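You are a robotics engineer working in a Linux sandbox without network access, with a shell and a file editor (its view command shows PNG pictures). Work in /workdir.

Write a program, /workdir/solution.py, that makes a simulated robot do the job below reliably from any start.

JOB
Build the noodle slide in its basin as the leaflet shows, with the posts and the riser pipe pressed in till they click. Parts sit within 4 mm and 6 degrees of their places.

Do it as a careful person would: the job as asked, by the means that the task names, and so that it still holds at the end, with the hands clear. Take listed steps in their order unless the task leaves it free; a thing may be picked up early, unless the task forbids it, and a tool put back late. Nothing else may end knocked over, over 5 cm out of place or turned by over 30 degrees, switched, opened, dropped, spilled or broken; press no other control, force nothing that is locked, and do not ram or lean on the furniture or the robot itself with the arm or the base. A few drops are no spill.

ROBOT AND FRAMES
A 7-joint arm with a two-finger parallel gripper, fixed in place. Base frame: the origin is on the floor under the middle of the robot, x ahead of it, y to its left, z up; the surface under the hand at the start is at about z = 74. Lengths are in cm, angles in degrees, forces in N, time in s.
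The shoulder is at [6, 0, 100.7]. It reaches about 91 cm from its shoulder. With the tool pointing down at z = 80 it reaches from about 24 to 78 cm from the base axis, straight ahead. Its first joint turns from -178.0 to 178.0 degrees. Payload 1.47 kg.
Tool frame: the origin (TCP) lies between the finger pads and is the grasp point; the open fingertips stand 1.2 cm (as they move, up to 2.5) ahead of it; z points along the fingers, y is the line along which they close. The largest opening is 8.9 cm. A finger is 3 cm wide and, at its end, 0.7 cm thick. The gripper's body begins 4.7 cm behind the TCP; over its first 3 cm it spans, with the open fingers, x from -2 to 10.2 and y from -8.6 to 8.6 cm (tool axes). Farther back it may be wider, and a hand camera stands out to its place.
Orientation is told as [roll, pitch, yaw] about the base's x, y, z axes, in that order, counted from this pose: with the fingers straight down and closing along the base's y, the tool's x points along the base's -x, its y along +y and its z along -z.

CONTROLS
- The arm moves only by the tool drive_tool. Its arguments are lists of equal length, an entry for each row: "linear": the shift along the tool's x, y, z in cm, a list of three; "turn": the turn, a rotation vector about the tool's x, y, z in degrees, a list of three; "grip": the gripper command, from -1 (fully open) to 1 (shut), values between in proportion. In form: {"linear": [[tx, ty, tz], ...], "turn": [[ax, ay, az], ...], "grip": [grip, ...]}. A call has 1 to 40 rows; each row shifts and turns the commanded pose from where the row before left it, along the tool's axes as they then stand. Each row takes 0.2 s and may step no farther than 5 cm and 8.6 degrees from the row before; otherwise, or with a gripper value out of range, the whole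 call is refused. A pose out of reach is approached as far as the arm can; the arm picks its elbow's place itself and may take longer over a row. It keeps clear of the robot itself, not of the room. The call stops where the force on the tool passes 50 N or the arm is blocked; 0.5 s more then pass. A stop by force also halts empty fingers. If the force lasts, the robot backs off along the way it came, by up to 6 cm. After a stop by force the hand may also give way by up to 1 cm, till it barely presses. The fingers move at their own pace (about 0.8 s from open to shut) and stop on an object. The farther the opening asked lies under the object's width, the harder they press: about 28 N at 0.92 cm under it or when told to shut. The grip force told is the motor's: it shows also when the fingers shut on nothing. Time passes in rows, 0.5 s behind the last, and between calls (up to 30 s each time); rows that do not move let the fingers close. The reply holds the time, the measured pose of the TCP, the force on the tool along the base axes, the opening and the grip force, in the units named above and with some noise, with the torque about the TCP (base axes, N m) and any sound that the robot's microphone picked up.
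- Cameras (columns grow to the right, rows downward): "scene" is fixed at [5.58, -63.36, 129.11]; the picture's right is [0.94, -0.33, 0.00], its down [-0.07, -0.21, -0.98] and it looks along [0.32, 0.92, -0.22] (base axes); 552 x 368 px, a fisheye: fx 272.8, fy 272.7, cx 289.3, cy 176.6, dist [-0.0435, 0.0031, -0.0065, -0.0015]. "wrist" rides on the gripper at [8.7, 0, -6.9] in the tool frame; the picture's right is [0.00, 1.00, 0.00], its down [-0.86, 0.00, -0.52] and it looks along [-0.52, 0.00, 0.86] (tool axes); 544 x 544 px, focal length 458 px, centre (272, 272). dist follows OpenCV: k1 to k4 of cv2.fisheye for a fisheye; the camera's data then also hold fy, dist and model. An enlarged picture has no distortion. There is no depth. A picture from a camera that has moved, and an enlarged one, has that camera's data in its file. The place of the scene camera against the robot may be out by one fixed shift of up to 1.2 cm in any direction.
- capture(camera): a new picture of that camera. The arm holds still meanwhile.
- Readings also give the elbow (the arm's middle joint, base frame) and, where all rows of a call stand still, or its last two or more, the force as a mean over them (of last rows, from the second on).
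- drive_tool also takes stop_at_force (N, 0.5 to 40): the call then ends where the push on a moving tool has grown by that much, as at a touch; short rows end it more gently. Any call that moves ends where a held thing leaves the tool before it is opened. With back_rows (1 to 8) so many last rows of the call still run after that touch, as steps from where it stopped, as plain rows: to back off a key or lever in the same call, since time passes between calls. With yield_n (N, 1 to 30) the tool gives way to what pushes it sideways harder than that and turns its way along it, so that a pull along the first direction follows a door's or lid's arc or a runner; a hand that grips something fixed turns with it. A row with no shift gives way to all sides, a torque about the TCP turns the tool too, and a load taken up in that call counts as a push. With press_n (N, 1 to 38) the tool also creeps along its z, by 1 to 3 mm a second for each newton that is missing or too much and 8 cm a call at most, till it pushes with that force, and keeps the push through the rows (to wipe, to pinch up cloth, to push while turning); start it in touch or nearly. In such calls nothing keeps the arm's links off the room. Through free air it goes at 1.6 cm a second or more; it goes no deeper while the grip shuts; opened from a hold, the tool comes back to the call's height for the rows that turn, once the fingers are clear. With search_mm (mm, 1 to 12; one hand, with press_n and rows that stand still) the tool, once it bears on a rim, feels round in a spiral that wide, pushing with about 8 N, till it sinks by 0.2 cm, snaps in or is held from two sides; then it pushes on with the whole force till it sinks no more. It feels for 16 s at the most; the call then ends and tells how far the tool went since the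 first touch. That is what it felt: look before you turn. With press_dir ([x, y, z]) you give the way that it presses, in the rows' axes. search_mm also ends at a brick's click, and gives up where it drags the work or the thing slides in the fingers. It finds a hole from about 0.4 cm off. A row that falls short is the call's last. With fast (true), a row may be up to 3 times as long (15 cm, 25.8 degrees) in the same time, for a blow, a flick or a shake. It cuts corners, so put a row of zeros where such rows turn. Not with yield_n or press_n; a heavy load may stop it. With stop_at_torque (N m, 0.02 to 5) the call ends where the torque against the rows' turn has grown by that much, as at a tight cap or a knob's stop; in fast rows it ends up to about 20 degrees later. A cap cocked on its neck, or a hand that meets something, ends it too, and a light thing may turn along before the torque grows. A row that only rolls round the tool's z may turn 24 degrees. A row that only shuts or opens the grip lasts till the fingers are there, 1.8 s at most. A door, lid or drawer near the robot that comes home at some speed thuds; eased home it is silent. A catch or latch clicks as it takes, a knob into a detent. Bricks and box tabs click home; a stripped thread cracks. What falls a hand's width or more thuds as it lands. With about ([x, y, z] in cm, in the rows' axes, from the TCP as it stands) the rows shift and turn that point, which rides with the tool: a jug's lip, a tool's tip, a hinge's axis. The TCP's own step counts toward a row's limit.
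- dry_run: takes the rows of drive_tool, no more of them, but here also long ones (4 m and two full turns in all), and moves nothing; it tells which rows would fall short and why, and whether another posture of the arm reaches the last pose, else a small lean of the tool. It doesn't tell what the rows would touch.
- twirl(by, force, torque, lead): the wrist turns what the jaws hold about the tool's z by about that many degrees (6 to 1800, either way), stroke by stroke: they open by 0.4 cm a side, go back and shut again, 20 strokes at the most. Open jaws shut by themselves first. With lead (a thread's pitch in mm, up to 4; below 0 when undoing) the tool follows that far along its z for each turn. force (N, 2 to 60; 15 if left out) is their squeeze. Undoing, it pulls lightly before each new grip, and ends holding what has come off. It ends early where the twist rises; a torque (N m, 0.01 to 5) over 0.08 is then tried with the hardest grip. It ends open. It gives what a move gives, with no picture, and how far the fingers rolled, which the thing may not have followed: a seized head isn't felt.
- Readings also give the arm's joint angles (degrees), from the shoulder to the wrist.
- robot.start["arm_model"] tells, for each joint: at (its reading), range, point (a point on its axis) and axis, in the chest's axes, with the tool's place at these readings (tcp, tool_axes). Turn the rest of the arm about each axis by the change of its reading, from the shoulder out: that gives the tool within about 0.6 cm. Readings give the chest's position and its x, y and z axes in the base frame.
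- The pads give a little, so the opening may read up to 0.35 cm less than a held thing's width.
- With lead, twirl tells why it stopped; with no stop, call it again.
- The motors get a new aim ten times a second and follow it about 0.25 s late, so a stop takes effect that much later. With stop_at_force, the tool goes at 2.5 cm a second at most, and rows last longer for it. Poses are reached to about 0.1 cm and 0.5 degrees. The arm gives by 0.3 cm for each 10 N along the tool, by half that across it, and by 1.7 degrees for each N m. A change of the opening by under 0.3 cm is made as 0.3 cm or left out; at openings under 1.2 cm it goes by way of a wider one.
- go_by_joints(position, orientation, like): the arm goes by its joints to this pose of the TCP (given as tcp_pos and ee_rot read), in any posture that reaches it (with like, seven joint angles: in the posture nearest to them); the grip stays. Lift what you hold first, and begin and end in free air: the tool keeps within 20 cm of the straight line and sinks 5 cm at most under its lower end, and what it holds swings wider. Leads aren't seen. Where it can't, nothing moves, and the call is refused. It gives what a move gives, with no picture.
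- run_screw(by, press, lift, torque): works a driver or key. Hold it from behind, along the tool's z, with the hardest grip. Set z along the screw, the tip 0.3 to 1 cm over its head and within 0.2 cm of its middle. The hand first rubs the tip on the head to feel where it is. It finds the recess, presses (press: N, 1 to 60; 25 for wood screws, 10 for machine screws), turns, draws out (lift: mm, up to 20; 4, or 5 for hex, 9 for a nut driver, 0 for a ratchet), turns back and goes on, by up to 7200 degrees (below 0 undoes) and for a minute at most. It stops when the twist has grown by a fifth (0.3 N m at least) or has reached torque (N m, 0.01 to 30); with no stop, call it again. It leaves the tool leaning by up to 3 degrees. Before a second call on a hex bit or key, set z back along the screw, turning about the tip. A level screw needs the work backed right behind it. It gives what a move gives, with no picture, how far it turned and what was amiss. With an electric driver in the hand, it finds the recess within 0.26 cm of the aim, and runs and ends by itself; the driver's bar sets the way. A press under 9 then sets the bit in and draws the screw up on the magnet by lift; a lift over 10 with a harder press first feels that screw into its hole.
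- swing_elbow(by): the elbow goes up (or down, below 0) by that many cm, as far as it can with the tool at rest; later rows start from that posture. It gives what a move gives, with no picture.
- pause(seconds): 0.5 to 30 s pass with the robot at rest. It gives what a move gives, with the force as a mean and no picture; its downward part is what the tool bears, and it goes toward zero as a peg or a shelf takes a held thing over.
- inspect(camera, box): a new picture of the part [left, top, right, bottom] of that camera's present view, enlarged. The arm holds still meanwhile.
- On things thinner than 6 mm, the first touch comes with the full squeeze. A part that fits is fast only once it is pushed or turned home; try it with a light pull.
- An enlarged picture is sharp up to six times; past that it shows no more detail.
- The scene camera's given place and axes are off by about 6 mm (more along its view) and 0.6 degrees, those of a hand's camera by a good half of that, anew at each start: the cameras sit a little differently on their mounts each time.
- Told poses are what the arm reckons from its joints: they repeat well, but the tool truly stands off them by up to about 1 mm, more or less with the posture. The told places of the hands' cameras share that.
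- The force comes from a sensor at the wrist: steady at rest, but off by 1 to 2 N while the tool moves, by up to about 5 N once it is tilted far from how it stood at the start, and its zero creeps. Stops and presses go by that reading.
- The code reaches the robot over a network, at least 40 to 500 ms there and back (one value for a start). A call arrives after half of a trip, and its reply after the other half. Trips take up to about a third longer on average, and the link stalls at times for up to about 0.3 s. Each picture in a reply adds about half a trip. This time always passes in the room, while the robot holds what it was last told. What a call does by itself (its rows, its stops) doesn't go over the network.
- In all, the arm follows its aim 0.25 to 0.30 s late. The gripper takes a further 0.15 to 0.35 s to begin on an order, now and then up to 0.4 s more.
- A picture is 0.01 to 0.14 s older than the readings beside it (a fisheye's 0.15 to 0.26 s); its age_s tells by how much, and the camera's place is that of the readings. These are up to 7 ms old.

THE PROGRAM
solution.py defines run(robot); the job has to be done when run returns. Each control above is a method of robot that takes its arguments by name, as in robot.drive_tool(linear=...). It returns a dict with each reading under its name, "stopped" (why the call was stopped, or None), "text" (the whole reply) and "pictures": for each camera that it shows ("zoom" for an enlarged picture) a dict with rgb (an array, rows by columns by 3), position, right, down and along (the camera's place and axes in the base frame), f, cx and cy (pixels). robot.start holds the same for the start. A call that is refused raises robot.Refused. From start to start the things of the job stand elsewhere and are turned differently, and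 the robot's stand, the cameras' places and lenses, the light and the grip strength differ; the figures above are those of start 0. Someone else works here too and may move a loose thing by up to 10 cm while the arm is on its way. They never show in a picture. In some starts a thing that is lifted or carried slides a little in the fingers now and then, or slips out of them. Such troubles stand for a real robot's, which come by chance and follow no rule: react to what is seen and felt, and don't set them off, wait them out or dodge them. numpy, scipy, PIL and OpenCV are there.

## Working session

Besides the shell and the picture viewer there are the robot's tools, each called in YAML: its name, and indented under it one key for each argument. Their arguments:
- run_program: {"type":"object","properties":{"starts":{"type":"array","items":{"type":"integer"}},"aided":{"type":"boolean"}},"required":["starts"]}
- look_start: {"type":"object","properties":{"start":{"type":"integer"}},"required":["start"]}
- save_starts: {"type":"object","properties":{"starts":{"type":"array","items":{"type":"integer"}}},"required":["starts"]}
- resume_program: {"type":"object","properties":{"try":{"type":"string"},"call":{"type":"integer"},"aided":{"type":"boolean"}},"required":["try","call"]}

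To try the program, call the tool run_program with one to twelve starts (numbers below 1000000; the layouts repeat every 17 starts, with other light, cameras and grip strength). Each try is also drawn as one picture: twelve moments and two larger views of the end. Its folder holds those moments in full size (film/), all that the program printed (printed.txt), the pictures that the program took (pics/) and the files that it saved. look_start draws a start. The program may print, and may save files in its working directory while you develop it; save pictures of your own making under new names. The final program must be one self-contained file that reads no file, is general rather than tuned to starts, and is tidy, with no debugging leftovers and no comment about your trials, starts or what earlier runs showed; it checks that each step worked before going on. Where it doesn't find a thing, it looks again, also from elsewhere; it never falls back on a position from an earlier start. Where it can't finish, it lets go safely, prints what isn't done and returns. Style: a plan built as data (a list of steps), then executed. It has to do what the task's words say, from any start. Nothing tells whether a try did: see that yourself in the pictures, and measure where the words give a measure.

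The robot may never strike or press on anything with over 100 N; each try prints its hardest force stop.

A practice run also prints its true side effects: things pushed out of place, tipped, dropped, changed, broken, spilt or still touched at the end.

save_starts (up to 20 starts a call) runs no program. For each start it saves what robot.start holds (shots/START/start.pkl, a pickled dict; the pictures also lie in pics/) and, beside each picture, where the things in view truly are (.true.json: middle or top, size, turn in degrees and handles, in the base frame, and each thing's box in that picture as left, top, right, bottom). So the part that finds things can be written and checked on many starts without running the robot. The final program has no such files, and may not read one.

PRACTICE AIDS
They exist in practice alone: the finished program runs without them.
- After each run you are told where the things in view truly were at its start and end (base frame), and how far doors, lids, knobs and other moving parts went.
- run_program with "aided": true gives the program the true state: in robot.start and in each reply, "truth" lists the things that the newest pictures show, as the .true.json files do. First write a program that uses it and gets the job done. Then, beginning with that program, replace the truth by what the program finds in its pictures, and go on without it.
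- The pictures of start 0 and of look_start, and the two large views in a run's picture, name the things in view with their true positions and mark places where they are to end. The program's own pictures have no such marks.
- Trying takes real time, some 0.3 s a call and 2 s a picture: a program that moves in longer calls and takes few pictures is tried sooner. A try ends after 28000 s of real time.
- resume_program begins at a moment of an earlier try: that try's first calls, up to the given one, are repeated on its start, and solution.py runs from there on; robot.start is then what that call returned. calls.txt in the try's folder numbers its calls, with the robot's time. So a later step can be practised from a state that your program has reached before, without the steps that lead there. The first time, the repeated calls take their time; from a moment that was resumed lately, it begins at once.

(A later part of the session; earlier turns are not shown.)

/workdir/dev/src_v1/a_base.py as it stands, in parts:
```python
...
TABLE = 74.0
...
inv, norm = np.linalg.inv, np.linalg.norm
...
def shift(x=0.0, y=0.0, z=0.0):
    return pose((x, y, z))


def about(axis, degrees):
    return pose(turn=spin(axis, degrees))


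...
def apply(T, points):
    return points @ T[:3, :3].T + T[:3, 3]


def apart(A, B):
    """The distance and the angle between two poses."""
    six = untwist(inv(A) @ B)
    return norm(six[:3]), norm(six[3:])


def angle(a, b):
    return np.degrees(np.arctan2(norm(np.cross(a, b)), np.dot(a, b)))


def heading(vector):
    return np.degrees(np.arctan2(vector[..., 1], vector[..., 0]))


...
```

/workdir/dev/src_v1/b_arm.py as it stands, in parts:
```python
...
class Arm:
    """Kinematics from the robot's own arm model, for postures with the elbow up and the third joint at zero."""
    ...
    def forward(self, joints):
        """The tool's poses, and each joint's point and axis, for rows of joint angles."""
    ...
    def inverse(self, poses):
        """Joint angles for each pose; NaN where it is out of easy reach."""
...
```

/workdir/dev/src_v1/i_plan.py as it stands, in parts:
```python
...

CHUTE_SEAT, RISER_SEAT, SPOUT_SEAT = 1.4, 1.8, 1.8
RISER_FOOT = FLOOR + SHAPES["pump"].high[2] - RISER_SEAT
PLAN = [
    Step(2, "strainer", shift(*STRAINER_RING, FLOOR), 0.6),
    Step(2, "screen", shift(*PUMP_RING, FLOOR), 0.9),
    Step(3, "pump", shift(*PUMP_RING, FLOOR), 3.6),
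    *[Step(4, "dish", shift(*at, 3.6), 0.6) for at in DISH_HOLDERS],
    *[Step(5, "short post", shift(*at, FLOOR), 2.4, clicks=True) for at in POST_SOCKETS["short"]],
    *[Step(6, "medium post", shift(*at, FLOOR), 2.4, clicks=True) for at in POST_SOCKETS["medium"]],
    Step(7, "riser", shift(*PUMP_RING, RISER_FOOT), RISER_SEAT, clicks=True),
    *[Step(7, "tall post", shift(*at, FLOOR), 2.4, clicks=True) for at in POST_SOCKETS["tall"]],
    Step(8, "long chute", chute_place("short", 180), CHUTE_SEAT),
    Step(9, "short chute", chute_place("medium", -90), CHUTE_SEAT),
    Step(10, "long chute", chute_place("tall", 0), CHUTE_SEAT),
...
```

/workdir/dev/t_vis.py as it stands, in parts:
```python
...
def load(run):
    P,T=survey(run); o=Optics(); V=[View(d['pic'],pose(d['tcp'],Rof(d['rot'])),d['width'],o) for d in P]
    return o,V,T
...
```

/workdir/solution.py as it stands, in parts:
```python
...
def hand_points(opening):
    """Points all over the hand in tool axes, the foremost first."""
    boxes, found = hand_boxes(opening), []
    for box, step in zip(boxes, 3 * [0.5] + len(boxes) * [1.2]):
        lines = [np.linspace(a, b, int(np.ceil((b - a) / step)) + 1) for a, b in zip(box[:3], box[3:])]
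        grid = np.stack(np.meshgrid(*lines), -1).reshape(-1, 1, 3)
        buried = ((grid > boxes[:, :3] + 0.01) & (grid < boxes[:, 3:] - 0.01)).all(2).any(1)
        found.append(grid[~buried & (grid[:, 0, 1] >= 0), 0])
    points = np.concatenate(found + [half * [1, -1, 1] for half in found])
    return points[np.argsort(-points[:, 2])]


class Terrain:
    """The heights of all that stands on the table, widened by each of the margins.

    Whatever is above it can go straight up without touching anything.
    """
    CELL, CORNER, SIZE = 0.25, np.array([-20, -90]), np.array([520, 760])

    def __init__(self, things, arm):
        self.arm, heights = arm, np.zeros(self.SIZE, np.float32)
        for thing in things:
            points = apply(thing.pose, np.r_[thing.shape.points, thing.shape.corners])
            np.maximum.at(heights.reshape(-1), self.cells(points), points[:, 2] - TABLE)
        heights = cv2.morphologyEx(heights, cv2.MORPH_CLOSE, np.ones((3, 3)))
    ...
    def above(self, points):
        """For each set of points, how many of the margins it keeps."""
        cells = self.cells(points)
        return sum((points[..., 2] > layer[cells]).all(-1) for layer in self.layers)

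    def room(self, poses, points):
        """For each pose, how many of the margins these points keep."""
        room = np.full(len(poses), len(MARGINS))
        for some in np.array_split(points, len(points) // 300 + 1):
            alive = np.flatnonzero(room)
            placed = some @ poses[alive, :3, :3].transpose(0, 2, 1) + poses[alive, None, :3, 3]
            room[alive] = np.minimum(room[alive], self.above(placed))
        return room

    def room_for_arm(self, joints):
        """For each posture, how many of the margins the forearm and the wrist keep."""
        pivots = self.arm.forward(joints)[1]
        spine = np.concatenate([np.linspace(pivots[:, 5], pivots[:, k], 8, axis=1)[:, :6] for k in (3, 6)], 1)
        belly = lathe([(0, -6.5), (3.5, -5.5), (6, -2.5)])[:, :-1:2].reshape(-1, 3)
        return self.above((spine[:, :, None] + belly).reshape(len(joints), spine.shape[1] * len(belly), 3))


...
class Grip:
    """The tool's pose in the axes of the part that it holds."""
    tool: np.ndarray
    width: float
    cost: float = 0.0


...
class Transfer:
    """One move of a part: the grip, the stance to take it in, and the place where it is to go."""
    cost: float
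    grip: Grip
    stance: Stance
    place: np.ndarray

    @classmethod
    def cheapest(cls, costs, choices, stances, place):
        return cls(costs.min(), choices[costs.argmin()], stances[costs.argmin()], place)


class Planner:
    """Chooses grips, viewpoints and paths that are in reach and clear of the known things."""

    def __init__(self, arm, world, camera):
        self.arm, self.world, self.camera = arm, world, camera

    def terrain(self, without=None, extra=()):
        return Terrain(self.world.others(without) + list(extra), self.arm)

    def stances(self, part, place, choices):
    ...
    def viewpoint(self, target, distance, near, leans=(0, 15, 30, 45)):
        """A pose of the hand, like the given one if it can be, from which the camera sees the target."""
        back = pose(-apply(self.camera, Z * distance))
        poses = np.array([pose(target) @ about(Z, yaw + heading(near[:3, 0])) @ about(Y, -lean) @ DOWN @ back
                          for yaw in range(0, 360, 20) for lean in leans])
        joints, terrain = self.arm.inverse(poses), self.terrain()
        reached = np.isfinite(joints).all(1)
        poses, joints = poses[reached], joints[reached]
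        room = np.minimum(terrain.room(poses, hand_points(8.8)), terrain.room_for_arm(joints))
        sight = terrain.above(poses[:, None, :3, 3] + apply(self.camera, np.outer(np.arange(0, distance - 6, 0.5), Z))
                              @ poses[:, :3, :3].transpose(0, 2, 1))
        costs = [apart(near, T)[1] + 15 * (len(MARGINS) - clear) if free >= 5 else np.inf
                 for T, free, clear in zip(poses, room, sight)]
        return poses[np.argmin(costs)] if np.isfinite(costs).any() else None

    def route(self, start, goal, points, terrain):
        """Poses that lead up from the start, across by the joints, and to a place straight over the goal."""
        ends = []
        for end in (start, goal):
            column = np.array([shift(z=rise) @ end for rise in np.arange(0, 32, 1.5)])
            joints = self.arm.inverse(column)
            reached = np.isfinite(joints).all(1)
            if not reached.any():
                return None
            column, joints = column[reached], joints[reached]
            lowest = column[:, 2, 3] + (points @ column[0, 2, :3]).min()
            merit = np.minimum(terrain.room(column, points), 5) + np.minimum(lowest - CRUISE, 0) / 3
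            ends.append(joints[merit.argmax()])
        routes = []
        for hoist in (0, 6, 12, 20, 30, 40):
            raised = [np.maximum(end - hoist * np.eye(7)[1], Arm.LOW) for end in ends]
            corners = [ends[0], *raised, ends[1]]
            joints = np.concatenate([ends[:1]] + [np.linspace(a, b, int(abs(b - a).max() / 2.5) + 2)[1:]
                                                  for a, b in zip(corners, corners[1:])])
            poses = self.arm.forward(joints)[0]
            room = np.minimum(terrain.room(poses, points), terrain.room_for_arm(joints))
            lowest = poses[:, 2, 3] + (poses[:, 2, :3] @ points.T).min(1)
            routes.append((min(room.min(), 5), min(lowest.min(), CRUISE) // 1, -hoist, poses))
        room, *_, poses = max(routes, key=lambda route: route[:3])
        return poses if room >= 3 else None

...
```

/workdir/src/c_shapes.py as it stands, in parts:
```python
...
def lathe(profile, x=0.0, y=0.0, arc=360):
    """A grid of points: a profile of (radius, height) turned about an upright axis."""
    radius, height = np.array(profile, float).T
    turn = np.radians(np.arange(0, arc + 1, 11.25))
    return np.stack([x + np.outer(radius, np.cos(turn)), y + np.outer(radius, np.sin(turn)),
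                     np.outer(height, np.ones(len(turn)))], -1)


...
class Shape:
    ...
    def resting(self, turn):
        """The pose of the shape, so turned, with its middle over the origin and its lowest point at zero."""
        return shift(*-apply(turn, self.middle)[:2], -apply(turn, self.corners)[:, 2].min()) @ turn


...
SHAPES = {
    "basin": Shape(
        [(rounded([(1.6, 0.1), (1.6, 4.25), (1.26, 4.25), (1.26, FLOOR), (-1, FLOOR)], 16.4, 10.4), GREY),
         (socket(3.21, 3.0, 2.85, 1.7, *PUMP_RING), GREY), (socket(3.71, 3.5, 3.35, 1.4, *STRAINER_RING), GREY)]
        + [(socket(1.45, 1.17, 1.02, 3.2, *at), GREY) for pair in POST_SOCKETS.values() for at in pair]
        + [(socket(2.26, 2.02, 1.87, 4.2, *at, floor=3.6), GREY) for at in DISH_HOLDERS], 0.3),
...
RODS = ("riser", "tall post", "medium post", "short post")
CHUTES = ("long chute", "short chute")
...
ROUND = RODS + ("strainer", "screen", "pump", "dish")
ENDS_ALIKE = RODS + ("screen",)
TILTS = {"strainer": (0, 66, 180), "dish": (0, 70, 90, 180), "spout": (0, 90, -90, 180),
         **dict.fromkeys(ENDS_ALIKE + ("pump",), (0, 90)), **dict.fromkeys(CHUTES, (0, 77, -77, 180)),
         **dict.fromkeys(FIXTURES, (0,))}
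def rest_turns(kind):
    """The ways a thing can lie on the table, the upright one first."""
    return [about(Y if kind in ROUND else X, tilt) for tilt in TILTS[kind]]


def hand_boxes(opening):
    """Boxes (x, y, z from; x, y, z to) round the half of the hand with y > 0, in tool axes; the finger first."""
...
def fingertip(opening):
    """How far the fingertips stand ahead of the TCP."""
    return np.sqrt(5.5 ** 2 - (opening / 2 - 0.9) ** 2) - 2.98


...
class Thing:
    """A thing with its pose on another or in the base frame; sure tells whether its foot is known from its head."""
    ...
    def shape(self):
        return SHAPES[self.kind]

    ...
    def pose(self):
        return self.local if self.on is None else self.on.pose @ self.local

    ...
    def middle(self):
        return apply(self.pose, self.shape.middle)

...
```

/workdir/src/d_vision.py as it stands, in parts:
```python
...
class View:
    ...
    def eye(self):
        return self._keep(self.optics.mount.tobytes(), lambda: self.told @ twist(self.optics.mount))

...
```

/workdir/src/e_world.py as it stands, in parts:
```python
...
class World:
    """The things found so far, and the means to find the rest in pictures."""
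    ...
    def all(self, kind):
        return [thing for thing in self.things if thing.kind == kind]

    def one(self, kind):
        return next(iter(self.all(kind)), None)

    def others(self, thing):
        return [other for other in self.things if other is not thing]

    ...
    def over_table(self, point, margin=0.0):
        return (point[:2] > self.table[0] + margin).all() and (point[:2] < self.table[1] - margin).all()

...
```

```bash
cd /workdir && cat > src/f_planner.py <<'E'


# ---------------------------------------------------------------- room to move

DOWN = np.diag([1.0, -1, -1, 1])
MARGINS = (0, 0.25, 0.5, 1, 2, 3)
CROWDING = np.array([np.inf, 9, 4, 1.6, 0.6, 0.2, 0])
GAPS = {0.4: 2.2, 0.7: 0.8, 1.2: 0, 1.7: 0.1}
WIDE_OPEN = 8.8
CRUISE = TABLE + 9
DETOUR = 6


@lru_cache(None)
def hand_points(opening):
    """Points all over the hand in tool axes, the foremost first."""
    boxes, found = hand_boxes(opening), []
    for box, step in zip(boxes, 3 * [0.5] + len(boxes) * [1.2]):
        lines = [np.linspace(a, b, int(np.ceil((b - a) / step)) + 1) for a, b in zip(box[:3], box[3:])]
        grid = np.stack(np.meshgrid(*lines), -1).reshape(-1, 1, 3)
        buried = ((grid > boxes[:, :3] + 0.01) & (grid < boxes[:, 3:] - 0.01)).all(2).any(1)
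        found.append(grid[~buried & (grid[:, 0, 1] >= 0), 0])
    points = np.concatenate(found + [half * [1, -1, 1] for half in found])
    return points[np.argsort(-points[:, 2])]


def in_the_way(points, opening, margin):
    """Whether the hand, coming along its z, meets any of these points in tool axes."""
    boxes, (x, y, z) = hand_boxes(opening), points.T[..., None]
    return ((x > boxes[:, 0] - margin) & (x < boxes[:, 3] + margin) & (abs(y) > boxes[:, 1] - margin)
            & (abs(y) < boxes[:, 4] + margin) & (z < boxes[:, 5] + margin)).any()


class Terrain:
    """The heights of all that stands on the table, widened by each of the margins.

    Whatever is above it can go straight up without touching anything.
    """
    CELL, CORNER, SIZE = 0.25, np.array([-20, -90]), np.array([520, 760])

    def __init__(self, things, arm, margins=MARGINS):
        self.arm, heights = arm, np.zeros(self.SIZE, np.float32)
        for thing in things:
            points = apply(thing.pose, np.r_[thing.shape.points, thing.shape.corners])
            np.maximum.at(heights.reshape(-1), self.cells(points), (points[:, 2] - TABLE).astype(np.float32))
        heights = cv2.morphologyEx(heights, cv2.MORPH_CLOSE, np.ones((3, 3)))
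        foot = np.unravel_index(self.cells(arm.shoulder), self.SIZE)
        cv2.circle(heights, (int(foot[1]), int(foot[0])), int(7 / self.CELL), arm.shoulder[2] - TABLE, -1)
        self.layers = []
        for margin in margins:
            disc = cv2.getStructuringElement(cv2.MORPH_ELLIPSE, 2 * (2 * int(margin / self.CELL) + 1,))
            raised = heights + (heights > 1.2) * np.float32(0.6 * margin)
            self.layers.append(cv2.dilate(raised, disc).ravel() + TABLE + 0.12)

    def cells(self, points):
        index = np.clip(((points[..., :2] - self.CORNER) / self.CELL).astype(int), 0, self.SIZE - 1)
        return index[..., 0] * self.SIZE[1] + index[..., 1]

    def above(self, points):
        """For each set of points, how many of the margins it keeps."""
        cells = self.cells(points)
        return sum((points[..., 2] > layer[cells]).all(-1) for layer in self.layers)

    def room(self, poses, points):
        """For each pose, how many of the margins these points keep."""
        room = np.full(len(poses), len(MARGINS))
        for some in np.array_split(points, len(points) // 300 + 1):
            alive = np.flatnonzero(room)
            placed = some @ poses[alive, :3, :3].transpose(0, 2, 1) + poses[alive, None, :3, 3]
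            room[alive] = np.minimum(room[alive], self.above(placed))
        return room

    def room_for_arm(self, joints):
        """For each posture, how many of the margins the forearm and the wrist keep."""
        pivots = self.arm.forward(joints)[1]
        spine = np.concatenate([np.linspace(pivots[:, 5], pivots[:, k], 8, axis=1)[:, :6] for k in (3, 6)], 1)
        belly = lathe([(0, -6.5), (3.5, -5.5), (6, -2.5)])[:, :-1:2].reshape(-1, 3)
        return self.above((spine[:, :, None] + belly).reshape(len(joints), spine.shape[1] * len(belly), 3))


# ---------------------------------------------------------------- ways to hold the things

@dataclass
class Hold:
    """A line on a part that the pads can bear on, and spots on it to put between them.

    The pads close along the frame's y.
    """
    width: float
    line: tuple
    spots: list
    cost: float = 0.0
    frame: np.ndarray = field(default_factory=pose)


def round_hold(width, low, high, *heights, radius=0.0, cost=0.0):
    return Hold(width, ((0, radius, low), (0, radius, high)), [(0, radius, z) for z in heights], cost)


def rod_hold(width, length):
    return round_hold(width, 0.2, length - 0.2, length - 0.9, length - 1.6, *[length / 2 + 1.5] * (length > 8))


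def chute_holds(half, feet, rim):
    """Across the rim, also rolled with one pad on the belly; and, for a chute that has tipped, by a wall or a foot."""
    def lengthwise(width, middle, x, roll, cost):
        frame = about(Y, 4 * (roll != 0)) @ about(X, roll)
        ends = [apply(frame, np.array(middle)) + (at, 0, rim - 0.07 * at - 0.2) for at in (-half, half, x)]
        return Hold(width, ends[:2], ends[2:], cost, frame)

    holds = []
    for x, roll in product((0, -2, 2, -4.3, 4.3), (0, -18, 18, -32, 32)):
        far, low = 2.4 * np.cos(np.radians(roll)), 2.4 * abs(np.sin(np.radians(roll)))
        holds.append(lengthwise(2.4 + far, (0, np.sign(roll) * (far - 2.4) / 2, -low), x, roll,
                                0.2 * abs(x) + 0.15 * abs(roll)))
    holds += [lengthwise(0.45, (0, -side * 2.19, 0.2), x, 20 * side, 9) for x in (0, -4.3, 4.3) for side in (-1, 1)]
    return holds + [Hold(2.86, ((x, -0.6, 0.7), (x, 0.6, 0.7)), [(x, 0, 0.7)], 6, about(Z, 90)) for x in (-feet, feet)]


HOLDS = {
    "strainer": [round_hold(0.6, 2.9, 4.4, 3.85, radius=4.2), round_hold(6.44, 0, 1.05, 0.2, -0.3, cost=5)],
    "screen": [round_hold(5.54, 0, 3.6, 2.4, 2.9), round_hold(0.85, 0, 3.6, 2.6, radius=2.35, cost=2)],
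    "pump": [round_hold(2.5, 5.45, 7.3, 6.65), round_hold(4.74, 0.2, 5.2, 4.7, 3.0)],
    "dish": [round_hold(4.5, 1.4, 3.2, 2.3), round_hold(1.05, 1.4, 3.2, 2.5, radius=1.72, cost=4)],
    "short post": [rod_hold(2.0, 5.5), Hold(5.5, ((0, -0.8, 2.75), (0, 0.8, 2.75)), [(0, 0, 2.75)], 2, about(X, 90))],
    "medium post": [rod_hold(2.0, 10.5)],
    "tall post": [rod_hold(2.0, 15.0)],
    "riser": [rod_hold(1.6, 16.8)],
    "long chute": chute_holds(11.27, 5.5, 4.69),
    "short chute": chute_holds(8.0, 3.4, 4.55),
    "spout": [round_hold(2.6, 0, 3.4, 2.2), Hold(1.6, ((1.3, 0, 2.7), (4.9, 0, 2.7)), [(3.2, 0, 2.7)], 3),
              Hold(6.25, ((1.83, 0, 2.1), (1.83, 0, 3.4)), [(1.83, 0, 2.7)], 4, about(Z, 90))],
}
PAD_SPOTS = [(0, 0.8), (0, 1.5), (0.95, 0.55), (-0.95, 0.55)]


@dataclass
class Grip:
    """The tool's pose in the axes of the part that it holds."""
    tool: np.ndarray
    width: float
    cost: float = 0.0


@lru_cache
def grips(kind):
    found = []
    for hold in HOLDS[kind]:
        line, tip = np.linspace(*hold.line, 100), fingertip(hold.width)
        for spot, side, lean, (aside, depth) in product(hold.spots, (0, 180), range(-180, 180, 15), PAD_SPOTS):
            if kind in ROUND and (side and not hold.spots[0][1] or lean and hold.frame[2, 1]):
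                continue
            tool = pose(spot) @ hold.frame @ about(Z, side) @ about(Y, lean) @ DOWN @ shift(-aside, 0, depth - tip)
            x, _, z = apply(inv(tool), line).T
            bearing = ((abs(x) < 1.5) & (z < tip) & (z > tip - 4)).mean() * norm(line[-1] - line[0])
            ends_unseen = kind in CHUTES and x.max() > 7.3
            if bearing > 0.7 and not in_the_way(apply(inv(tool), SHAPES[kind].cloud), hold.width, -0.16):
                cost = hold.cost + 3 / min(bearing, 3) + abs(aside) + 0.3 * (depth < 1) + 3 * ends_unseen
                found.append(Grip(tool, hold.width, cost))
    return found


@dataclass
class Stance:
    """Where the hand takes or leaves a part, what speaks against it, and how far it opens there.

    The hand comes straight down, but for the last bit, the slide, which goes along its own z.
    """
    cost: float = np.inf
    tool: np.ndarray = None
    opening: float = 0.0
    slide: float = 0.0


@dataclass
class Transfer:
    """One move of a part: the grip, the stance to take it in, and the place where it is to go."""
    cost: float
    grip: Grip
    stance: Stance
    place: np.ndarray


def costs_of(options):
    return np.array([option.cost for option in options])


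class Planner:
    """Chooses grips, viewpoints and paths that are in reach and clear of the known things."""

    def __init__(self, arm, world, camera):
        self.arm, self.world, self.camera, self.failed = arm, world, camera, []

    def terrain(self, without=None):
        return Terrain(self.world.others(without), self.arm)

    def posture_costs(self, tools, around):
        """What speaks against the arm's posture for each pose of the tool."""
        lean = np.degrees(np.arccos(np.clip(-tools[:, 2, 2], -1, 1)))
        tried = np.flatnonzero((lean < 68) & (abs(tools[:, 2, 1]) < 0.88))
        joints = self.arm.inverse(tools[tried])
        tried, joints = (part[np.isfinite(joints).all(1)] for part in (tried, joints))
        rises = np.isfinite(self.arm.inverse(shift(z=9) @ tools[tried])).all(1)
        costs, joints, tried = np.full(len(tools), np.inf), joints[rises], tried[rises]
        costs[tried] = (CROWDING[around.room_for_arm(joints)] + (lean[tried] / 40) ** 2 + 8 * tools[tried, 2, 1] ** 2
                        + (joints[:, 4] / 80) ** 2 + (joints[:, 6] / 170) ** 4)
        for tool in self.failed:
            costs += 5 * ((norm((tools - tool)[:, :3, 3], axis=1) < 1.5) & (abs(tools - tool)[:, :3, :3].max((1, 2)) < 0.4))
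        return costs

    def stances(self, kind, place, choices, around):
        """For each grip, the best way for the hand to stand when a part of this kind is at this place."""
        if kind in ROUND:
            axis = place[:3, 2]
            place = pose(place[:3, 3]) @ about(Z, heading(axis)) @ about(Y, angle(axis, Z))
        spins = np.array([about(Z, turn) for turn in range(0, 360 if kind in ROUND else 1, 15)])
        tools = (place @ spins @ np.array([grip.tool for grip in choices])[:, None]).reshape(-1, 4, 4)
        widths = np.repeat([grip.width for grip in choices], len(spins))
        costs, best = self.posture_costs(tools, around), [Stance() for _ in choices]
        itself, cloud = Terrain([Thing(kind, place)], self.arm, (0,)), apply(place, SHAPES[kind].cloud)
        for width in set(widths):
            alike = np.flatnonzero((widths == width) & np.isfinite(costs))
            alike = alike[around.room(tools[alike], hand_points(width)) > 0]
            for gap, tight in GAPS.items():
                opening = min(width + 2 * gap, WIDE_OPEN)
                points = hand_points(opening)
                slides = np.where(itself.room(tools[alike], points) > 0, 0, 3.5)
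                entries = tools[alike].copy()
                entries[:, :3, 3] -= slides[:, None] * entries[:, :3, 2]
                room, under = around.room(tools[alike], points), slides > 0
                room[under] = np.minimum(room[under], around.room(entries[under], points)) * (itself.room(entries[under], points) > 0)
                for index, slide, cost in zip(alike, slides, costs[alike] + CROWDING[room] + tight + slides):
                    if cost < best[index // len(spins)].cost and not (
                            slide and in_the_way(apply(inv(tools[index]), cloud), opening, 0.12)):
                        best[index // len(spins)] = Stance(cost, tools[index], opening, slide)
        return best

    def viewpoint(self, target, distance, near, leans=(0, 15, 30, 45)):
        """A pose of the hand, like the given one if it can be, from which the camera sees the target."""
        back = pose(-apply(self.camera, Z * distance))
        poses = np.array([pose(target) @ about(Z, yaw + heading(near[:3, 0])) @ about(Y, -lean) @ DOWN @ back
                          for yaw in range(0, 360, 20) for lean in leans])
        joints, terrain = self.arm.inverse(poses), self.terrain()
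        reached = np.isfinite(joints).all(1)
        poses, joints = poses[reached], joints[reached]
        room = np.minimum(terrain.room(poses, hand_points(WIDE_OPEN)), terrain.room_for_arm(joints))
        sight = terrain.above(poses[:, None, :3, 3] + apply(self.camera, np.outer(np.arange(0, distance - 6, 0.5), Z))
                              @ poses[:, :3, :3].transpose(0, 2, 1))
        costs = [apart(near, T)[1] + 15 * (len(MARGINS) - clear) if free >= 5 else np.inf
                 for T, free, clear in zip(poses, room, sight)]
        return poses[np.argmin(costs)] if np.isfinite(costs).any() else None

    def route(self, start, goal, points, terrain):
        """Poses that lead up from the start, across by the joints, and to a place straight over the goal."""
        ends = []
        for end in (start, goal):
            column = np.array([shift(z=rise) @ end for rise in np.arange(0, 32, 1.5)])
            joints = self.arm.inverse(column)
            reached = np.isfinite(joints).all(1)
            if not reached.any():
                return None
            column, joints = column[reached], joints[reached]
            lowest = column[:, 2, 3] + (points @ column[0, 2, :3]).min()
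            merit = np.minimum(terrain.room(column, points), 5) + np.minimum(lowest - CRUISE, 0) / 3
            ends.append(joints[merit.argmax()])
        routes = []
        for hoist in (0, 3, 6, 12, 20, 30, 40):
            raised = [np.maximum(end - hoist * np.eye(7)[1], Arm.LOW) for end in ends]
            corners = [ends[0], *raised, ends[1]]
            joints = np.concatenate([ends[:1]] + [np.linspace(a, b, int(abs(b - a).max() / 2.5) + 2)[1:]
                                                  for a, b in zip(corners, corners[1:])])
            poses = self.arm.forward(joints)[0]
            room = np.minimum(terrain.room(poses, points), terrain.room_for_arm(joints))
            lowest = poses[:, 2, 3] + (poses[:, 2, :3] @ points.T).min(1)
            routes.append((min(room.min(), 5), min(lowest.min(), CRUISE - 2) // 1, -hoist, poses))
            if routes[-1][:2] == (5, CRUISE - 2):
                break
        room, *_, poses = max(routes, key=lambda route: route[:3])
        return poses if room >= 3 else None

    def free_spots(self, part, around):
        """The two most open spots of the table within easy reach."""
        bare = (around.layers[0] < TABLE + 0.2).reshape(Terrain.SIZE).astype(np.uint8)
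        spots = np.array([spot for spot in np.mgrid[20:70:2, -60:80:2].reshape(2, -1).T
                          if self.world.over_table(spot, max(part.shape.radius + 3, 9))
                          and 30 < norm(spot - self.arm.shoulder[:2]) < 62])
        gaps = cv2.distanceTransform(bare, cv2.DIST_L2, 5).ravel()[around.cells(spots)]
        first = spots[gaps.argmax()]
        return first, spots[(gaps * (norm(spots - first, axis=1) > 15)).argmax()]

    def resting_places(self, part, around):
        """Poses in which the part could be put down on free table, and would stay."""
        turns = rest_turns(part.kind)
        if part.kind == "short post":
            turns.append(about(Y, 180))
        elif part.kind in RODS:
            turns.pop(0)
        else:
            turns = [turn for turn in turns if turn[2, 2] > min(part.pose[2, 2], 0.9) + 0.05]
        places = [shift(*spot, TABLE) @ about(Z, yaw) @ part.shape.resting(turn)
                  for spot in self.free_spots(part, around) for turn in turns
                  for yaw in range(0, 1 if part.kind in ROUND and abs(turn[2, 2]) > 0.9 else 360, 45)]
        lifted = np.array([shift(z=2) @ place for place in places])
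        return [place for place, room in zip(places, around.room(lifted, part.shape.cloud)) if room >= 5]

    def parking(self, part, tool):
        """A pose of the tool that brings the held part, leaning as it does now, onto free table."""
        around = self.terrain(part)
        places = np.array([shift(*spot, TABLE) @ part.shape.resting(about(Z, yaw) @ pose(turn=part.pose[:3, :3]))
                           for spot in self.free_spots(part, around) for yaw in range(0, 360, 30)])
        tools, lifted = places @ inv(part.pose) @ tool, shift(z=2) @ places
        points = np.r_[part.shape.cloud, apply(inv(part.pose) @ tool, hand_points(WIDE_OPEN))]
        costs = self.posture_costs(tools, around) + CROWDING[around.room(lifted, points)]
        return tools[costs.argmin()] if np.isfinite(costs).any() else None

    def takings(self, part, around):
        """For each grip, the best stance to take the part in; one with ends alike may be taken by either."""
        starts = [part.pose] if part.sure or part.tilt < 30 else [part.pose, part.end_for_end]
        return [min(stances, key=lambda stance: stance.cost)
                for stances in zip(*(self.stances(part.kind, start, grips(part.kind), around) for start in starts))]

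    def transfer(self, part, goal):
        """The first move of the best way to bring the part to the goal, by resting places where one grip won't do.

        With no goal, any resting place will do.
        """
        choices, around = grips(part.kind), self.terrain(part)
        taken, own = self.takings(part, around), costs_of(choices)
        places = [goal]
        onward = np.full((1, len(choices)), np.inf) if goal is None else costs_of(self.stances(part.kind, goal, choices, around))[None]
        if (costs_of(taken) + own + onward).min() > 2 * DETOUR and np.isfinite(costs_of(taken)).any():
            places += self.resting_places(part, around)
            there = np.reshape([costs_of(self.stances(part.kind, place, choices, around)) for place in places[1:]],
                               (-1, len(choices)))
            for _ in range(3):
                from_there = 0 if goal is None else (there + own + onward.min(0)).min(1, keepdims=True)
                onward = np.r_[onward[:1], there + DETOUR + from_there]
        costs = costs_of(taken) + own + onward
        place, grip = np.unravel_index(costs.argmin(), costs.shape)
        return Transfer(costs.min(), choices[grip], taken[grip], places[place])
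E
sed -i 's/CHUTE_SEAT, RISER_SEAT, SPOUT_SEAT = 1.4, 1.8, 1.8/CHUTE_SEAT, RISER_SEAT, SPOUT_SEAT = 1.2, 1.65, 1.8/' src/i_plan.py
cat > dev/t_plan.py <<'E'
import sys,time,pickle
for f in 'a_base b_arm c_shapes d_vision e_world f_planner i_plan'.split(): exec(compile(open(f'/workdir/src/{f}.py').read(),f,'exec'))
arm=Arm(pickle.load(open('/workdir/shots/0/start.pkl','rb')))
CAM=pose([8.68,0,-6.93],np.array([[0,1,0],[-0.8558,0,-0.5173],[-0.5173,0,0.8558]]).T)
def lean(T): return angle(-T[:3,2],Z)
def world(i):
    W=World(); th,W.table=pickle.load(open(f'/workdir/dev/world{i}.pkl','rb')); W.things=[Thing(k,p,sure=k!='short post') for k,p in th]; return W,Planner(arm,W,CAM),W.one('basin')
def chain(P,part,goal):
    out=[]
    for k in range(5):
        t0=time.time(); way=P.transfer(part,goal)
        if not np.isfinite(way.cost): out.append(f'FAIL {part.middle.round()}'); break
        st=P.stances(part.kind,way.place,[way.grip],P.terrain(part))[0]
        pts=np.r_[hand_points(way.grip.width),apply(inv(way.grip.tool),part.shape.cloud)]
        r=P.route(way.stance.tool,st.tool,pts,P.terrain(part))
        v=P.viewpoint(part.middle,24,way.stance.tool)
        out.append(f'{way.cost:.0f} w{way.grip.width:.1f} g{way.grip.cost:.0f} take {way.stance.cost:.0f}/{lean(way.stance.tool):.0f}{"s" if way.stance.slide else ""} put {st.cost:.0f}/{lean(st.tool):.0f}{"s" if st.slide else ""}'+(' NOROUTE' if r is None else '')+(' NOVIEW' if v is None else '')+(f' STAGE{angle(way.place[:3,2],Z):.0f}' if way.place is not goal else '')+f' {time.time()-t0:.1f}s')
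        part.local=way.place; part.sure=True
        if way.place is goal: break
    return ' > '.join(out)
if __name__=='__main__':
  for i in sys.argv[2:]:
    W,P,b=world(i); print(i)
    for s in PLAN:
        goal=b.pose@s.place; parts=[p for p in W.all(s.kind) if p.on is not b]
        if not parts: continue
        part=parts[0]; start=part.pose; mid=part.middle
        if sys.argv[1]=='tip':
            if len(parts)==1:
              for tilt,turn in list(zip(TILTS[s.kind],rest_turns(s.kind)))[1:]:
                spot=P.free_spots(part,P.terrain(part))[1]
                part.local=shift(*spot,TABLE)@about(Z,np.random.rand()*360)@part.shape.resting(turn); part.sure=s.kind not in ENDS_ALIKE
                print('  ',s.kind,tilt,chain(P,part,goal))
            if s.kind=='short post':
                part.local=goal; part.local=part.end_for_end; part.sure=True; print('   flip',chain(P,part,goal))
        else:
            o=chain(P,part,goal)
            if sys.argv[1]=='all' or any(c in o for c in('FAIL','NO','STAGE')) or float(o.split()[0])>9: print('  ',s.kind,o)
        part.local,part.on=s.place,b
E
export OMP_NUM_THREADS=1; (python dev/t_plan.py all 0 > /tmp/a.txt 2>&1 &  python dev/t_plan.py tip 0 > /tmp/b.txt 2>&1; wait); cat /tmp/a.txt /tmp/b.txt
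```

```text
0
   strainer 2 w0.6 g2 take 0/0 put 0/0 0.9s
   screen 4 w0.8 g3 take 0/0 put 1/0 1.6s
   pump 2 w2.5 g2 take 0/0 put 0/0 1.5s
   dish 2 w4.5 g2 take 0/0 put 0/0 1.3s
   dish 2 w4.5 g2 take 0/0 put 0/0 1.1s
   dish 2 w4.5 g2 take 0/0 put 1/0 1.1s
   short post 14 w2.0 g3 take 1/30 put 2/60 STAGE0 4.8s > 2 w2.0 g1 take 0/0 put 1/0 1.6s
   short post 8 w2.0 g3 take 3/60 put 1/30 1.0s
   medium post 2 w2.0 g1 take 1/15 put 0/15 2.2s
   medium post 2 w2.0 g1 take 0/15 put 0/15 2.1s
   riser 2 w1.6 g1 take 0/15 put 0/15 2.0s
   tall post 2 w2.0 g1 take 1/15 put 1/15 1.9s
   tall post 1 w2.0 g1 take 0/0 put 0/0 2.6s
   long chute 3 w4.8 g2 take 1/15 put 0/15 2.7s
   short chute 2 w4.8 g1 take 0/15 put 0/15 2.2s
   long chute 3 w4.8 g2 take 0/15 put 1/15 1.4s
   spout 1 w2.6 g1 take 0/0 put 0/0 0.3s
0
   strainer 66 6 w0.6 g4 take 1/21 put 1/45 0.7s
   strainer 180 FAIL [52. 40. 76.]
   screen 90 14 w0.8 g5 take 7/47s put 2/45 2.9s
   pump 90 5 w2.5 g2 take 1/45 put 2/45 1.0s
   dish 70 5 w4.5 g2 take 1/40 put 2/30 0.7s
   dish 90 8 w4.5 g3 take 2/45 put 3/45 0.7s
   dish 180 FAIL [48. 36. 76.]
   flip FAIL [49.  7. 77.]
   short post 90 7 w2.0 g3 take 2/45 put 2/45 1.0s
   flip FAIL [38.  5. 77.]
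   medium post 90 7 w2.0 g3 take 1/30 put 3/60 1.8s
   riser 90 FAIL [ 40. -30.  75.]
   tall post 90 7 w2.0 g3 take 2/45 put 1/45 1.9s
   short chute 77 35 w0.5 g12 take 13/67s put 2/45 STAGE0 15.3s > 2 w4.8 g1 take 0/0 put 0/0 1.9s
   short chute -77 24 w0.5 g10 take 13/57s put 1/20 14.3s
   short chute 180 49 w2.9 g10 take 7/45s put 3/58 STAGE77 18.5s > 23 w0.5 g10 take 12/57s put 1/20 15.8s
   long chute 77 17 w2.9 g10 take 0/17 put 7/60s 13.6s
   long chute -77 18 w2.9 g10 take 0/17 put 7/60s 13.6s
   long chute 180 36 w2.9 g10 take 1/45 put 2/58 STAGE77 17.4s > 17 w2.9 g10 take 0/17 put 7/60s 13.9s
   spout 90 11 w6.2 g8 take 1/45 put 2/45 0.3s
   spout -90 12 w6.2 g8 take 2/45 put 2/45 0.3s
   spout 180 FAIL [46. 44. 76.]
```

```bash
cd /workdir && python - <<'E'
def sub(f,a,b,n=1):
    s=open(f).read(); assert s.count(a)>=1,(f,a); open(f,'w').write(s.replace(a,b) if n==0 else s.replace(a,b,n))
f='src/f_planner.py'
sub(f,'''    return round_hold(width, 0.2, length - 0.2, length - 0.9, length - 1.6, *[length / 2 + 1.5] * (length > 8))
''','''    heights = [0.9, 1.6] + [length / 2 - 1.5] * (length > 8)
    return round_hold(width, 0.2, length - 0.2, *heights, *(length - height for height in heights))
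''')
sub(f,'Hold(6.25, ((1.83, 0, 2.1), (1.83, 0, 3.4)), [(1.83, 0, 2.7)], 4, about(Z, 90))','Hold(6.25, ((1.83, 0, 0.5), (1.83, 0, 3.4)), [(1.83, 0, 2.7), (1.83, 0, 1.6)], 4, about(Z, 90))')
sub(f,'PAD_SPOTS = [(0, 0.8), (0, 1.5), (0.95, 0.55), (-0.95, 0.55)]','PAD_SPOTS = [(0, 0.8), (0, 1.5), (0.95, 0.55), (-0.95, 0.55)]\nCORNER_SPOTS = [(1.1, 0.4), (-1.1, 0.4)]')
sub(f,'''    found = []
    for hold in HOLDS[kind]:''','''    found, pad_spots = [], PAD_SPOTS + CORNER_SPOTS * (kind == "riser")
    for hold in HOLDS[kind]:''')
sub(f,'range(-180, 180, 15), PAD_SPOTS)','range(-180, 180, 15), pad_spots)')
E
cat > /tmp/d.py <<'E'
__name__='x'; exec(open('/workdir/dev/t_plan.py').read())
W,P,b=world(0)
for kind in ('dish','strainer'):
    part=W.one(kind); ar=P.terrain(part); G=grips(kind); spot=P.free_spots(part,ar)[0]
    rows={}
    for tilt,turn in zip(TILTS[kind],rest_turns(kind)):
        c=np.min([costs_of(P.stances(kind,shift(*spot,TABLE)@about(Z,y)@part.shape.resting(turn),G,ar)) for y in range(0,360,45)],0)
        rows[tilt]=c
    for i,g in enumerate(G):
        if np.isfinite(rows[180][i]): print(kind,g.width,round(angle(-g.tool[:3,2],Z)),g.tool[:3,3].round(1),{t:round(r[i],1) for t,r in rows.items()})
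E
OMP_NUM_THREADS=1 python /tmp/d.py
```

```text
dish 4.5 180 [0.9 0.  0.5] {0: np.float64(inf), 70: np.float64(inf), 90: np.float64(inf), 180: np.float64(0.0)}
dish 4.5 180 [-1.   0.   0.5] {0: np.float64(inf), 70: np.float64(inf), 90: np.float64(inf), 180: np.float64(0.0)}
dish 4.5 165 [0.5 0.  0.3] {0: np.float64(inf), 70: np.float64(inf), 90: np.float64(inf), 180: np.float64(0.1)}
dish 4.5 165 [-0.5  0.   0.3] {0: np.float64(inf), 70: np.float64(inf), 90: np.float64(inf), 180: np.float64(0.1)}
strainer 6.44 180 [-0.  0. -1.] {0: np.float64(inf), 66: np.float64(inf), 180: np.float64(0.0)}
strainer 6.44 180 [ 0.9  0.  -1.3] {0: np.float64(inf), 66: np.float64(inf), 180: np.float64(0.0)}
strainer 6.44 180 [-1.   0.  -1.3] {0: np.float64(inf), 66: np.float64(inf), 180: np.float64(0.0)}
strainer 6.44 165 [-0.3  0.  -1. ] {0: np.float64(inf), 66: np.float64(inf), 180: np.float64(0.1)}
strainer 6.44 165 [ 0.5  0.  -1.5] {0: np.float64(inf), 66: np.float64(inf), 180: np.float64(0.1)}
strainer 6.44 165 [-1.3  0.  -1. ] {0: np.float64(inf), 66: np.float64(inf), 180: np.float64(0.1)}
strainer 6.44 150 [-0.6  0.  -0.8] {0: np.float64(inf), 66: np.float64(inf), 180: np.float64(0.6)}
strainer 6.44 150 [ 0.1  0.  -1.5] {0: np.float64(inf), 66: np.float64(inf), 180: np.float64(0.6)}
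strainer 6.44 150 [-1.6  0.  -0.6] {0: np.float64(inf), 66: np.float64(inf), 180: np.float64(0.6)}
strainer 6.44 135 [-0.9  0.  -0.7] {0: np.float64(inf), 66: np.float64(inf), 180: np.float64(1.5)}
strainer 6.44 135 [-0.4  0.  -1.5] {0: np.float64(inf), 66: np.float64(inf), 180: np.float64(1.5)}
strainer 6.44 120 [ 1.   0.  -0.4] {0: np.float64(inf), 66: np.float64(inf), 180: np.float64(3.3)}
strainer 6.44 120 [ 0.8  0.  -1.4] {0: np.float64(inf), 66: np.float64(inf), 180: np.float64(3.1)}
strainer 6.44 135 [ 0.4  0.  -1.5] {0: np.float64(inf), 66: np.float64(inf), 180: np.float64(1.5)}
strainer 6.44 150 [ 0.6  0.  -0.8] {0: np.float64(inf), 66: np.float64(inf), 180: np.float64(0.8)}
strainer 6.44 150 [ 1.6  0.  -0.6] {0: np.float64(inf), 66: np.float64(inf), 180: np.float64(1.0)}
strainer 6.44 150 [-0.1  0.  -1.5] {0: np.float64(inf), 66: np.float64(inf), 180: np.float64(0.7)}
strainer 6.44 165 [ 0.3  0.  -1. ] {0: np.float64(inf), 66: np.float64(inf), 180: np.float64(0.1)}
strainer 6.44 165 [ 1.3  0.  -1. ] {0: np.float64(inf), 66: np.float64(inf), 180: np.float64(0.1)}
strainer 6.44 165 [-0.5  0.  -1.5] {0: np.float64(inf), 66: np.float64(inf), 180: np.float64(0.1)}
strainer 6.44 180 [-0.   0.  -0.8] {0: np.float64(inf), 66: np.float64(inf), 180: np.float64(0.0)}
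strainer 6.44 165 [-0.1  0.  -0.8] {0: np.float64(inf), 66: np.float64(inf), 180: np.float64(0.1)}
strainer 6.44 150 [-0.3  0.  -0.7] {0: np.float64(inf), 66: np.float64(inf), 180: np.float64(0.6)}
strainer 6.44 135 [-0.9  0.  -1.2] {0: np.float64(inf), 66: np.float64(inf), 180: np.float64(1.5)}
strainer 6.44 120 [ 1.   0.  -0.9] {0: np.float64(inf), 66: np.float64(inf), 180: np.float64(3.3)}
strainer 6.44 120 [ 0.4  0.  -0.6] {0: np.float64(inf), 66: np.float64(inf), 180: np.float64(3.3)}
strainer 6.44 135 [ 0.9  0.  -1.2] {0: np.float64(inf), 66: np.float64(inf), 180: np.float64(1.5)}
strainer 6.44 150 [ 0.3  0.  -0.7] {0: np.float64(inf), 66: np.float64(inf), 180: np.float64(0.8)}
strainer 6.44 165 [ 0.1  0.  -0.8] {0: np.float64(inf), 66: np.float64(inf), 180: np.float64(0.1)}
```

```bash
cd /workdir && sed -i 's/"strainer": (0, 66, 180)/"strainer": (0, 66, 88, 180)/' src/c_shapes.py && sed -i 's/round_hold(4.5, 1.4, 3.2, 2.3)/round_hold(4.5, 1.4, 3.2, 2.3, 1.6)/' src/f_planner.py && export OMP_NUM_THREADS=1; (python dev/t_plan.py tip 1 > /tmp/a.txt 2>&1 &  python dev/t_plan.py tip 0 > /tmp/b.txt 2>&1; wait); cat /tmp/a.txt /tmp/b.txt
```

```text
1
   strainer 66 7 w0.6 g4 take 1/21 put 2/45 0.9s
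   strainer 88 11 w0.6 g4 take 6/43s put 2/45 0.6s
   strainer 180 28 w6.4 g8 take 1/45 put 3/49 STAGE88 7.4s > 10 w0.6 g2 take 6/58s put 1/30 0.8s
   screen 90 12 w0.8 g5 take 6/45s put 2/45 3.7s
   pump 90 6 w2.5 g2 take 2/45 put 1/45 1.2s
   dish 70 6 w4.5 g2 take 1/25 put 3/45 1.1s
   dish 90 7 w4.5 g3 take 1/30 put 4/60 0.9s
   dish 180 20 w4.5 g5 take 3/60 put 1/30 STAGE90 11.6s > 6 w4.5 g2 take 2/60 put 1/30 1.1s
   flip 23 w2.0 g3 take 2/30 put 4/60 STAGE90 11.3s > 8 w2.0 g3 take 3/60 put 2/30 1.0s
   short post 90 8 w2.0 g4 take 3/60 put 1/30 1.1s
   flip 22 w2.0 g4 take 1/30 put 3/60 STAGE90 10.4s > 8 w2.0 g3 take 2/45 put 3/45 1.1s
   medium post 90 7 w2.0 g3 take 1/30 put 3/60 2.7s
   riser 90 7 w1.6 g4 take 1/30 put 2/60 4.5s
   tall post 90 6 w2.0 g3 take 1/45 put 1/45 2.4s
   short chute 77 17 w2.9 g10 take 0/17 put 7/60s 16.7s
   short chute -77 26 w0.5 g11 take 12/59s put 2/27 17.3s
   short chute 180 38 w2.9 g10 take 3/45 put 2/58 STAGE77 22.6s > 17 w2.9 g10 take 0/17 put 7/60s 17.7s
   long chute 77 23 w0.5 g10 take 12/57s put 1/20 17.7s
   long chute -77 23 w0.5 g10 take 11/57s put 1/20 17.9s
   long chute 180 45 w2.9 g10 take 2/45 put 3/58 STAGE77 22.4s > 23 w0.5 g10 take 12/57s put 1/20 17.1s
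   spout 90 11 w6.2 g7 take 3/60 put 1/30 0.4s
   spout -90 11 w6.2 g7 take 1/30 put 4/60 0.3s
   spout 180 28 w6.2 g7 take 2/30 put 2/60 STAGE90 3.8s > 11 w6.2 g7 take 1/30 put 4/60 0.3s
0
   strainer 66 8 w0.6 g4 take 1/6 put 3/60 0.7s
   strainer 88 11 w0.6 g4 take 6/43s put 2/45 0.7s
   strainer 180 29 w6.4 g8 take 4/60 put 1/32 STAGE88 6.8s > 10 w0.6 g2 take 7/58s put 1/30 0.8s
   screen 90 14 w0.8 g5 take 6/47s put 2/45 3.2s
   pump 90 6 w2.5 g2 take 3/45 put 2/45 1.1s
   dish 70 5 w4.5 g2 take 2/40 put 2/30 1.0s
   dish 90 9 w4.5 g3 take 2/30 put 4/60 0.8s
   dish 180 22 w4.5 g5 take 3/60 put 1/30 STAGE90 10.1s > 7 w4.5 g2 take 3/60 put 2/30 0.9s
   flip 23 w2.0 g3 take 3/45 put 3/45 STAGE90 11.4s > 8 w2.0 g4 take 3/60 put 1/30 1.2s
   short post 90 8 w2.0 g3 take 3/60 put 1/30 1.4s
   flip 21 w2.0 g3 take 2/45 put 2/45 STAGE90 11.3s > 7 w2.0 g3 take 3/60 put 1/30 1.2s
   medium post 90 6 w2.0 g3 take 1/45 put 2/45 2.3s
   riser 90 7 w1.6 g4 take 1/30 put 2/60 3.5s
   tall post 90 7 w2.0 g3 take 2/45 put 1/45 2.5s
   short chute 77 23 w0.5 g10 take 11/57s put 1/20 14.6s
   short chute -77 24 w0.5 g10 take 12/58s put 2/23 16.0s
   short chute 180 46 w2.9 g10 take 4/45 put 3/58 STAGE77 20.0s > 24 w0.5 g10 take 12/57s put 1/20 15.9s
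   long chute 77 17 w2.9 g10 take 0/17 put 7/60s 15.7s
   long chute -77 18 w2.9 g10 take 0/17 put 7/60s 13.9s
   long chute 180 37 w2.9 g10 take 2/45 put 2/58 STAGE77 18.9s > 17 w2.9 g10 take 0/17 put 7/60s 14.1s
   spout 90 11 w6.2 g7 take 3/60 put 1/30 0.5s
   spout -90 12 w6.2 g7 take 1/30 put 3/60 0.4s
   spout 180 28 w6.2 g7 take 1/30 put 3/60 STAGE90 3.7s > 11 w6.2 g7 take 1/30 put 3/60 0.4s
```

```bash
cd /workdir && cat dev/x_pull.py; cut -c1-260 runs/013_start1/printed.txt | head -40
```

```text
def run(robot):
    h=Hand(robot); h.grip=1.0
    def say(n):
        t=[(o['centre'],o['foot_top_z'][0],o['tilt']) for o in h.reading.get('truth') or [] if 'short post' in o['name'] or 'basin' in o['name']][:2]
        print(n,h.reading['tcp_pos'][2],h.reading['ft_force'],[l for l in h.reading['text'].split('\n') if 'heard' in l or 'stopp' in l][:1])
    say('start'); z0=h.pose
    for k in range(3):
        h.follow([shift(z=0.25)@h.pose]*3,0.1); say('pull')
    r=robot.capture(camera='wrist'); print([(o['name'],o['foot_top_z'][0]) for o in r['truth'] if 'post' in o['name'] or 'basin' in o['name']])
    h.follow([z0],0.1); say('back')
    h.press(36,rows=15); say('press'); print(h.reading['text'])
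start 80.2 [-0.2, -0.3, 0.9] ['stopped in row 8: it sank and bears again, or is held from two sides; the commanded pose is now the measured one']
pull 80.39 [0.2, -0.4, -0.5] []
pull 80.63 [0.1, -0.4, -0.6] []
pull 80.91 [0.0, -0.6, -0.6] []
[('noodle basin', 74.0), ('short post', 75.5), ('short post', 74.0), ('medium post', 74.8), ('medium post', 74.8), ('tall post', 74.8)]
back 80.17 [-0.2, -0.2, -0.6] []
press 79.74 [-13.3, -1.0, 37.3] []
t: 497.3
tcp_pos: [35.23, 7.46, 79.74]
ee_rot: [-0.1, -0.6, -149.8]
ft_force: [-13.3, -1.0, 37.3]
mean force: [-11.2, -1.5, 32.16]
ft_torque: [-0.07, 0.27, -0.08]
gripper_width: 1.95
gripper_force: 28.1
joint angles: [-13.1, -13.1, 30.1, 161.8, 12.6, 30.8, -24.8]
elbow: [4.4, 3.1, 130.3]
joints allow a turn about the tool's z of: [240.0, -160.0]
chest position: [-0.06, -0.0, 100.7]
chest axes: [[1.0, 0.0, 0.0007], [0.0, 1.0, 0.0001], [-0.0007, -0.0001, 1.0]]
```

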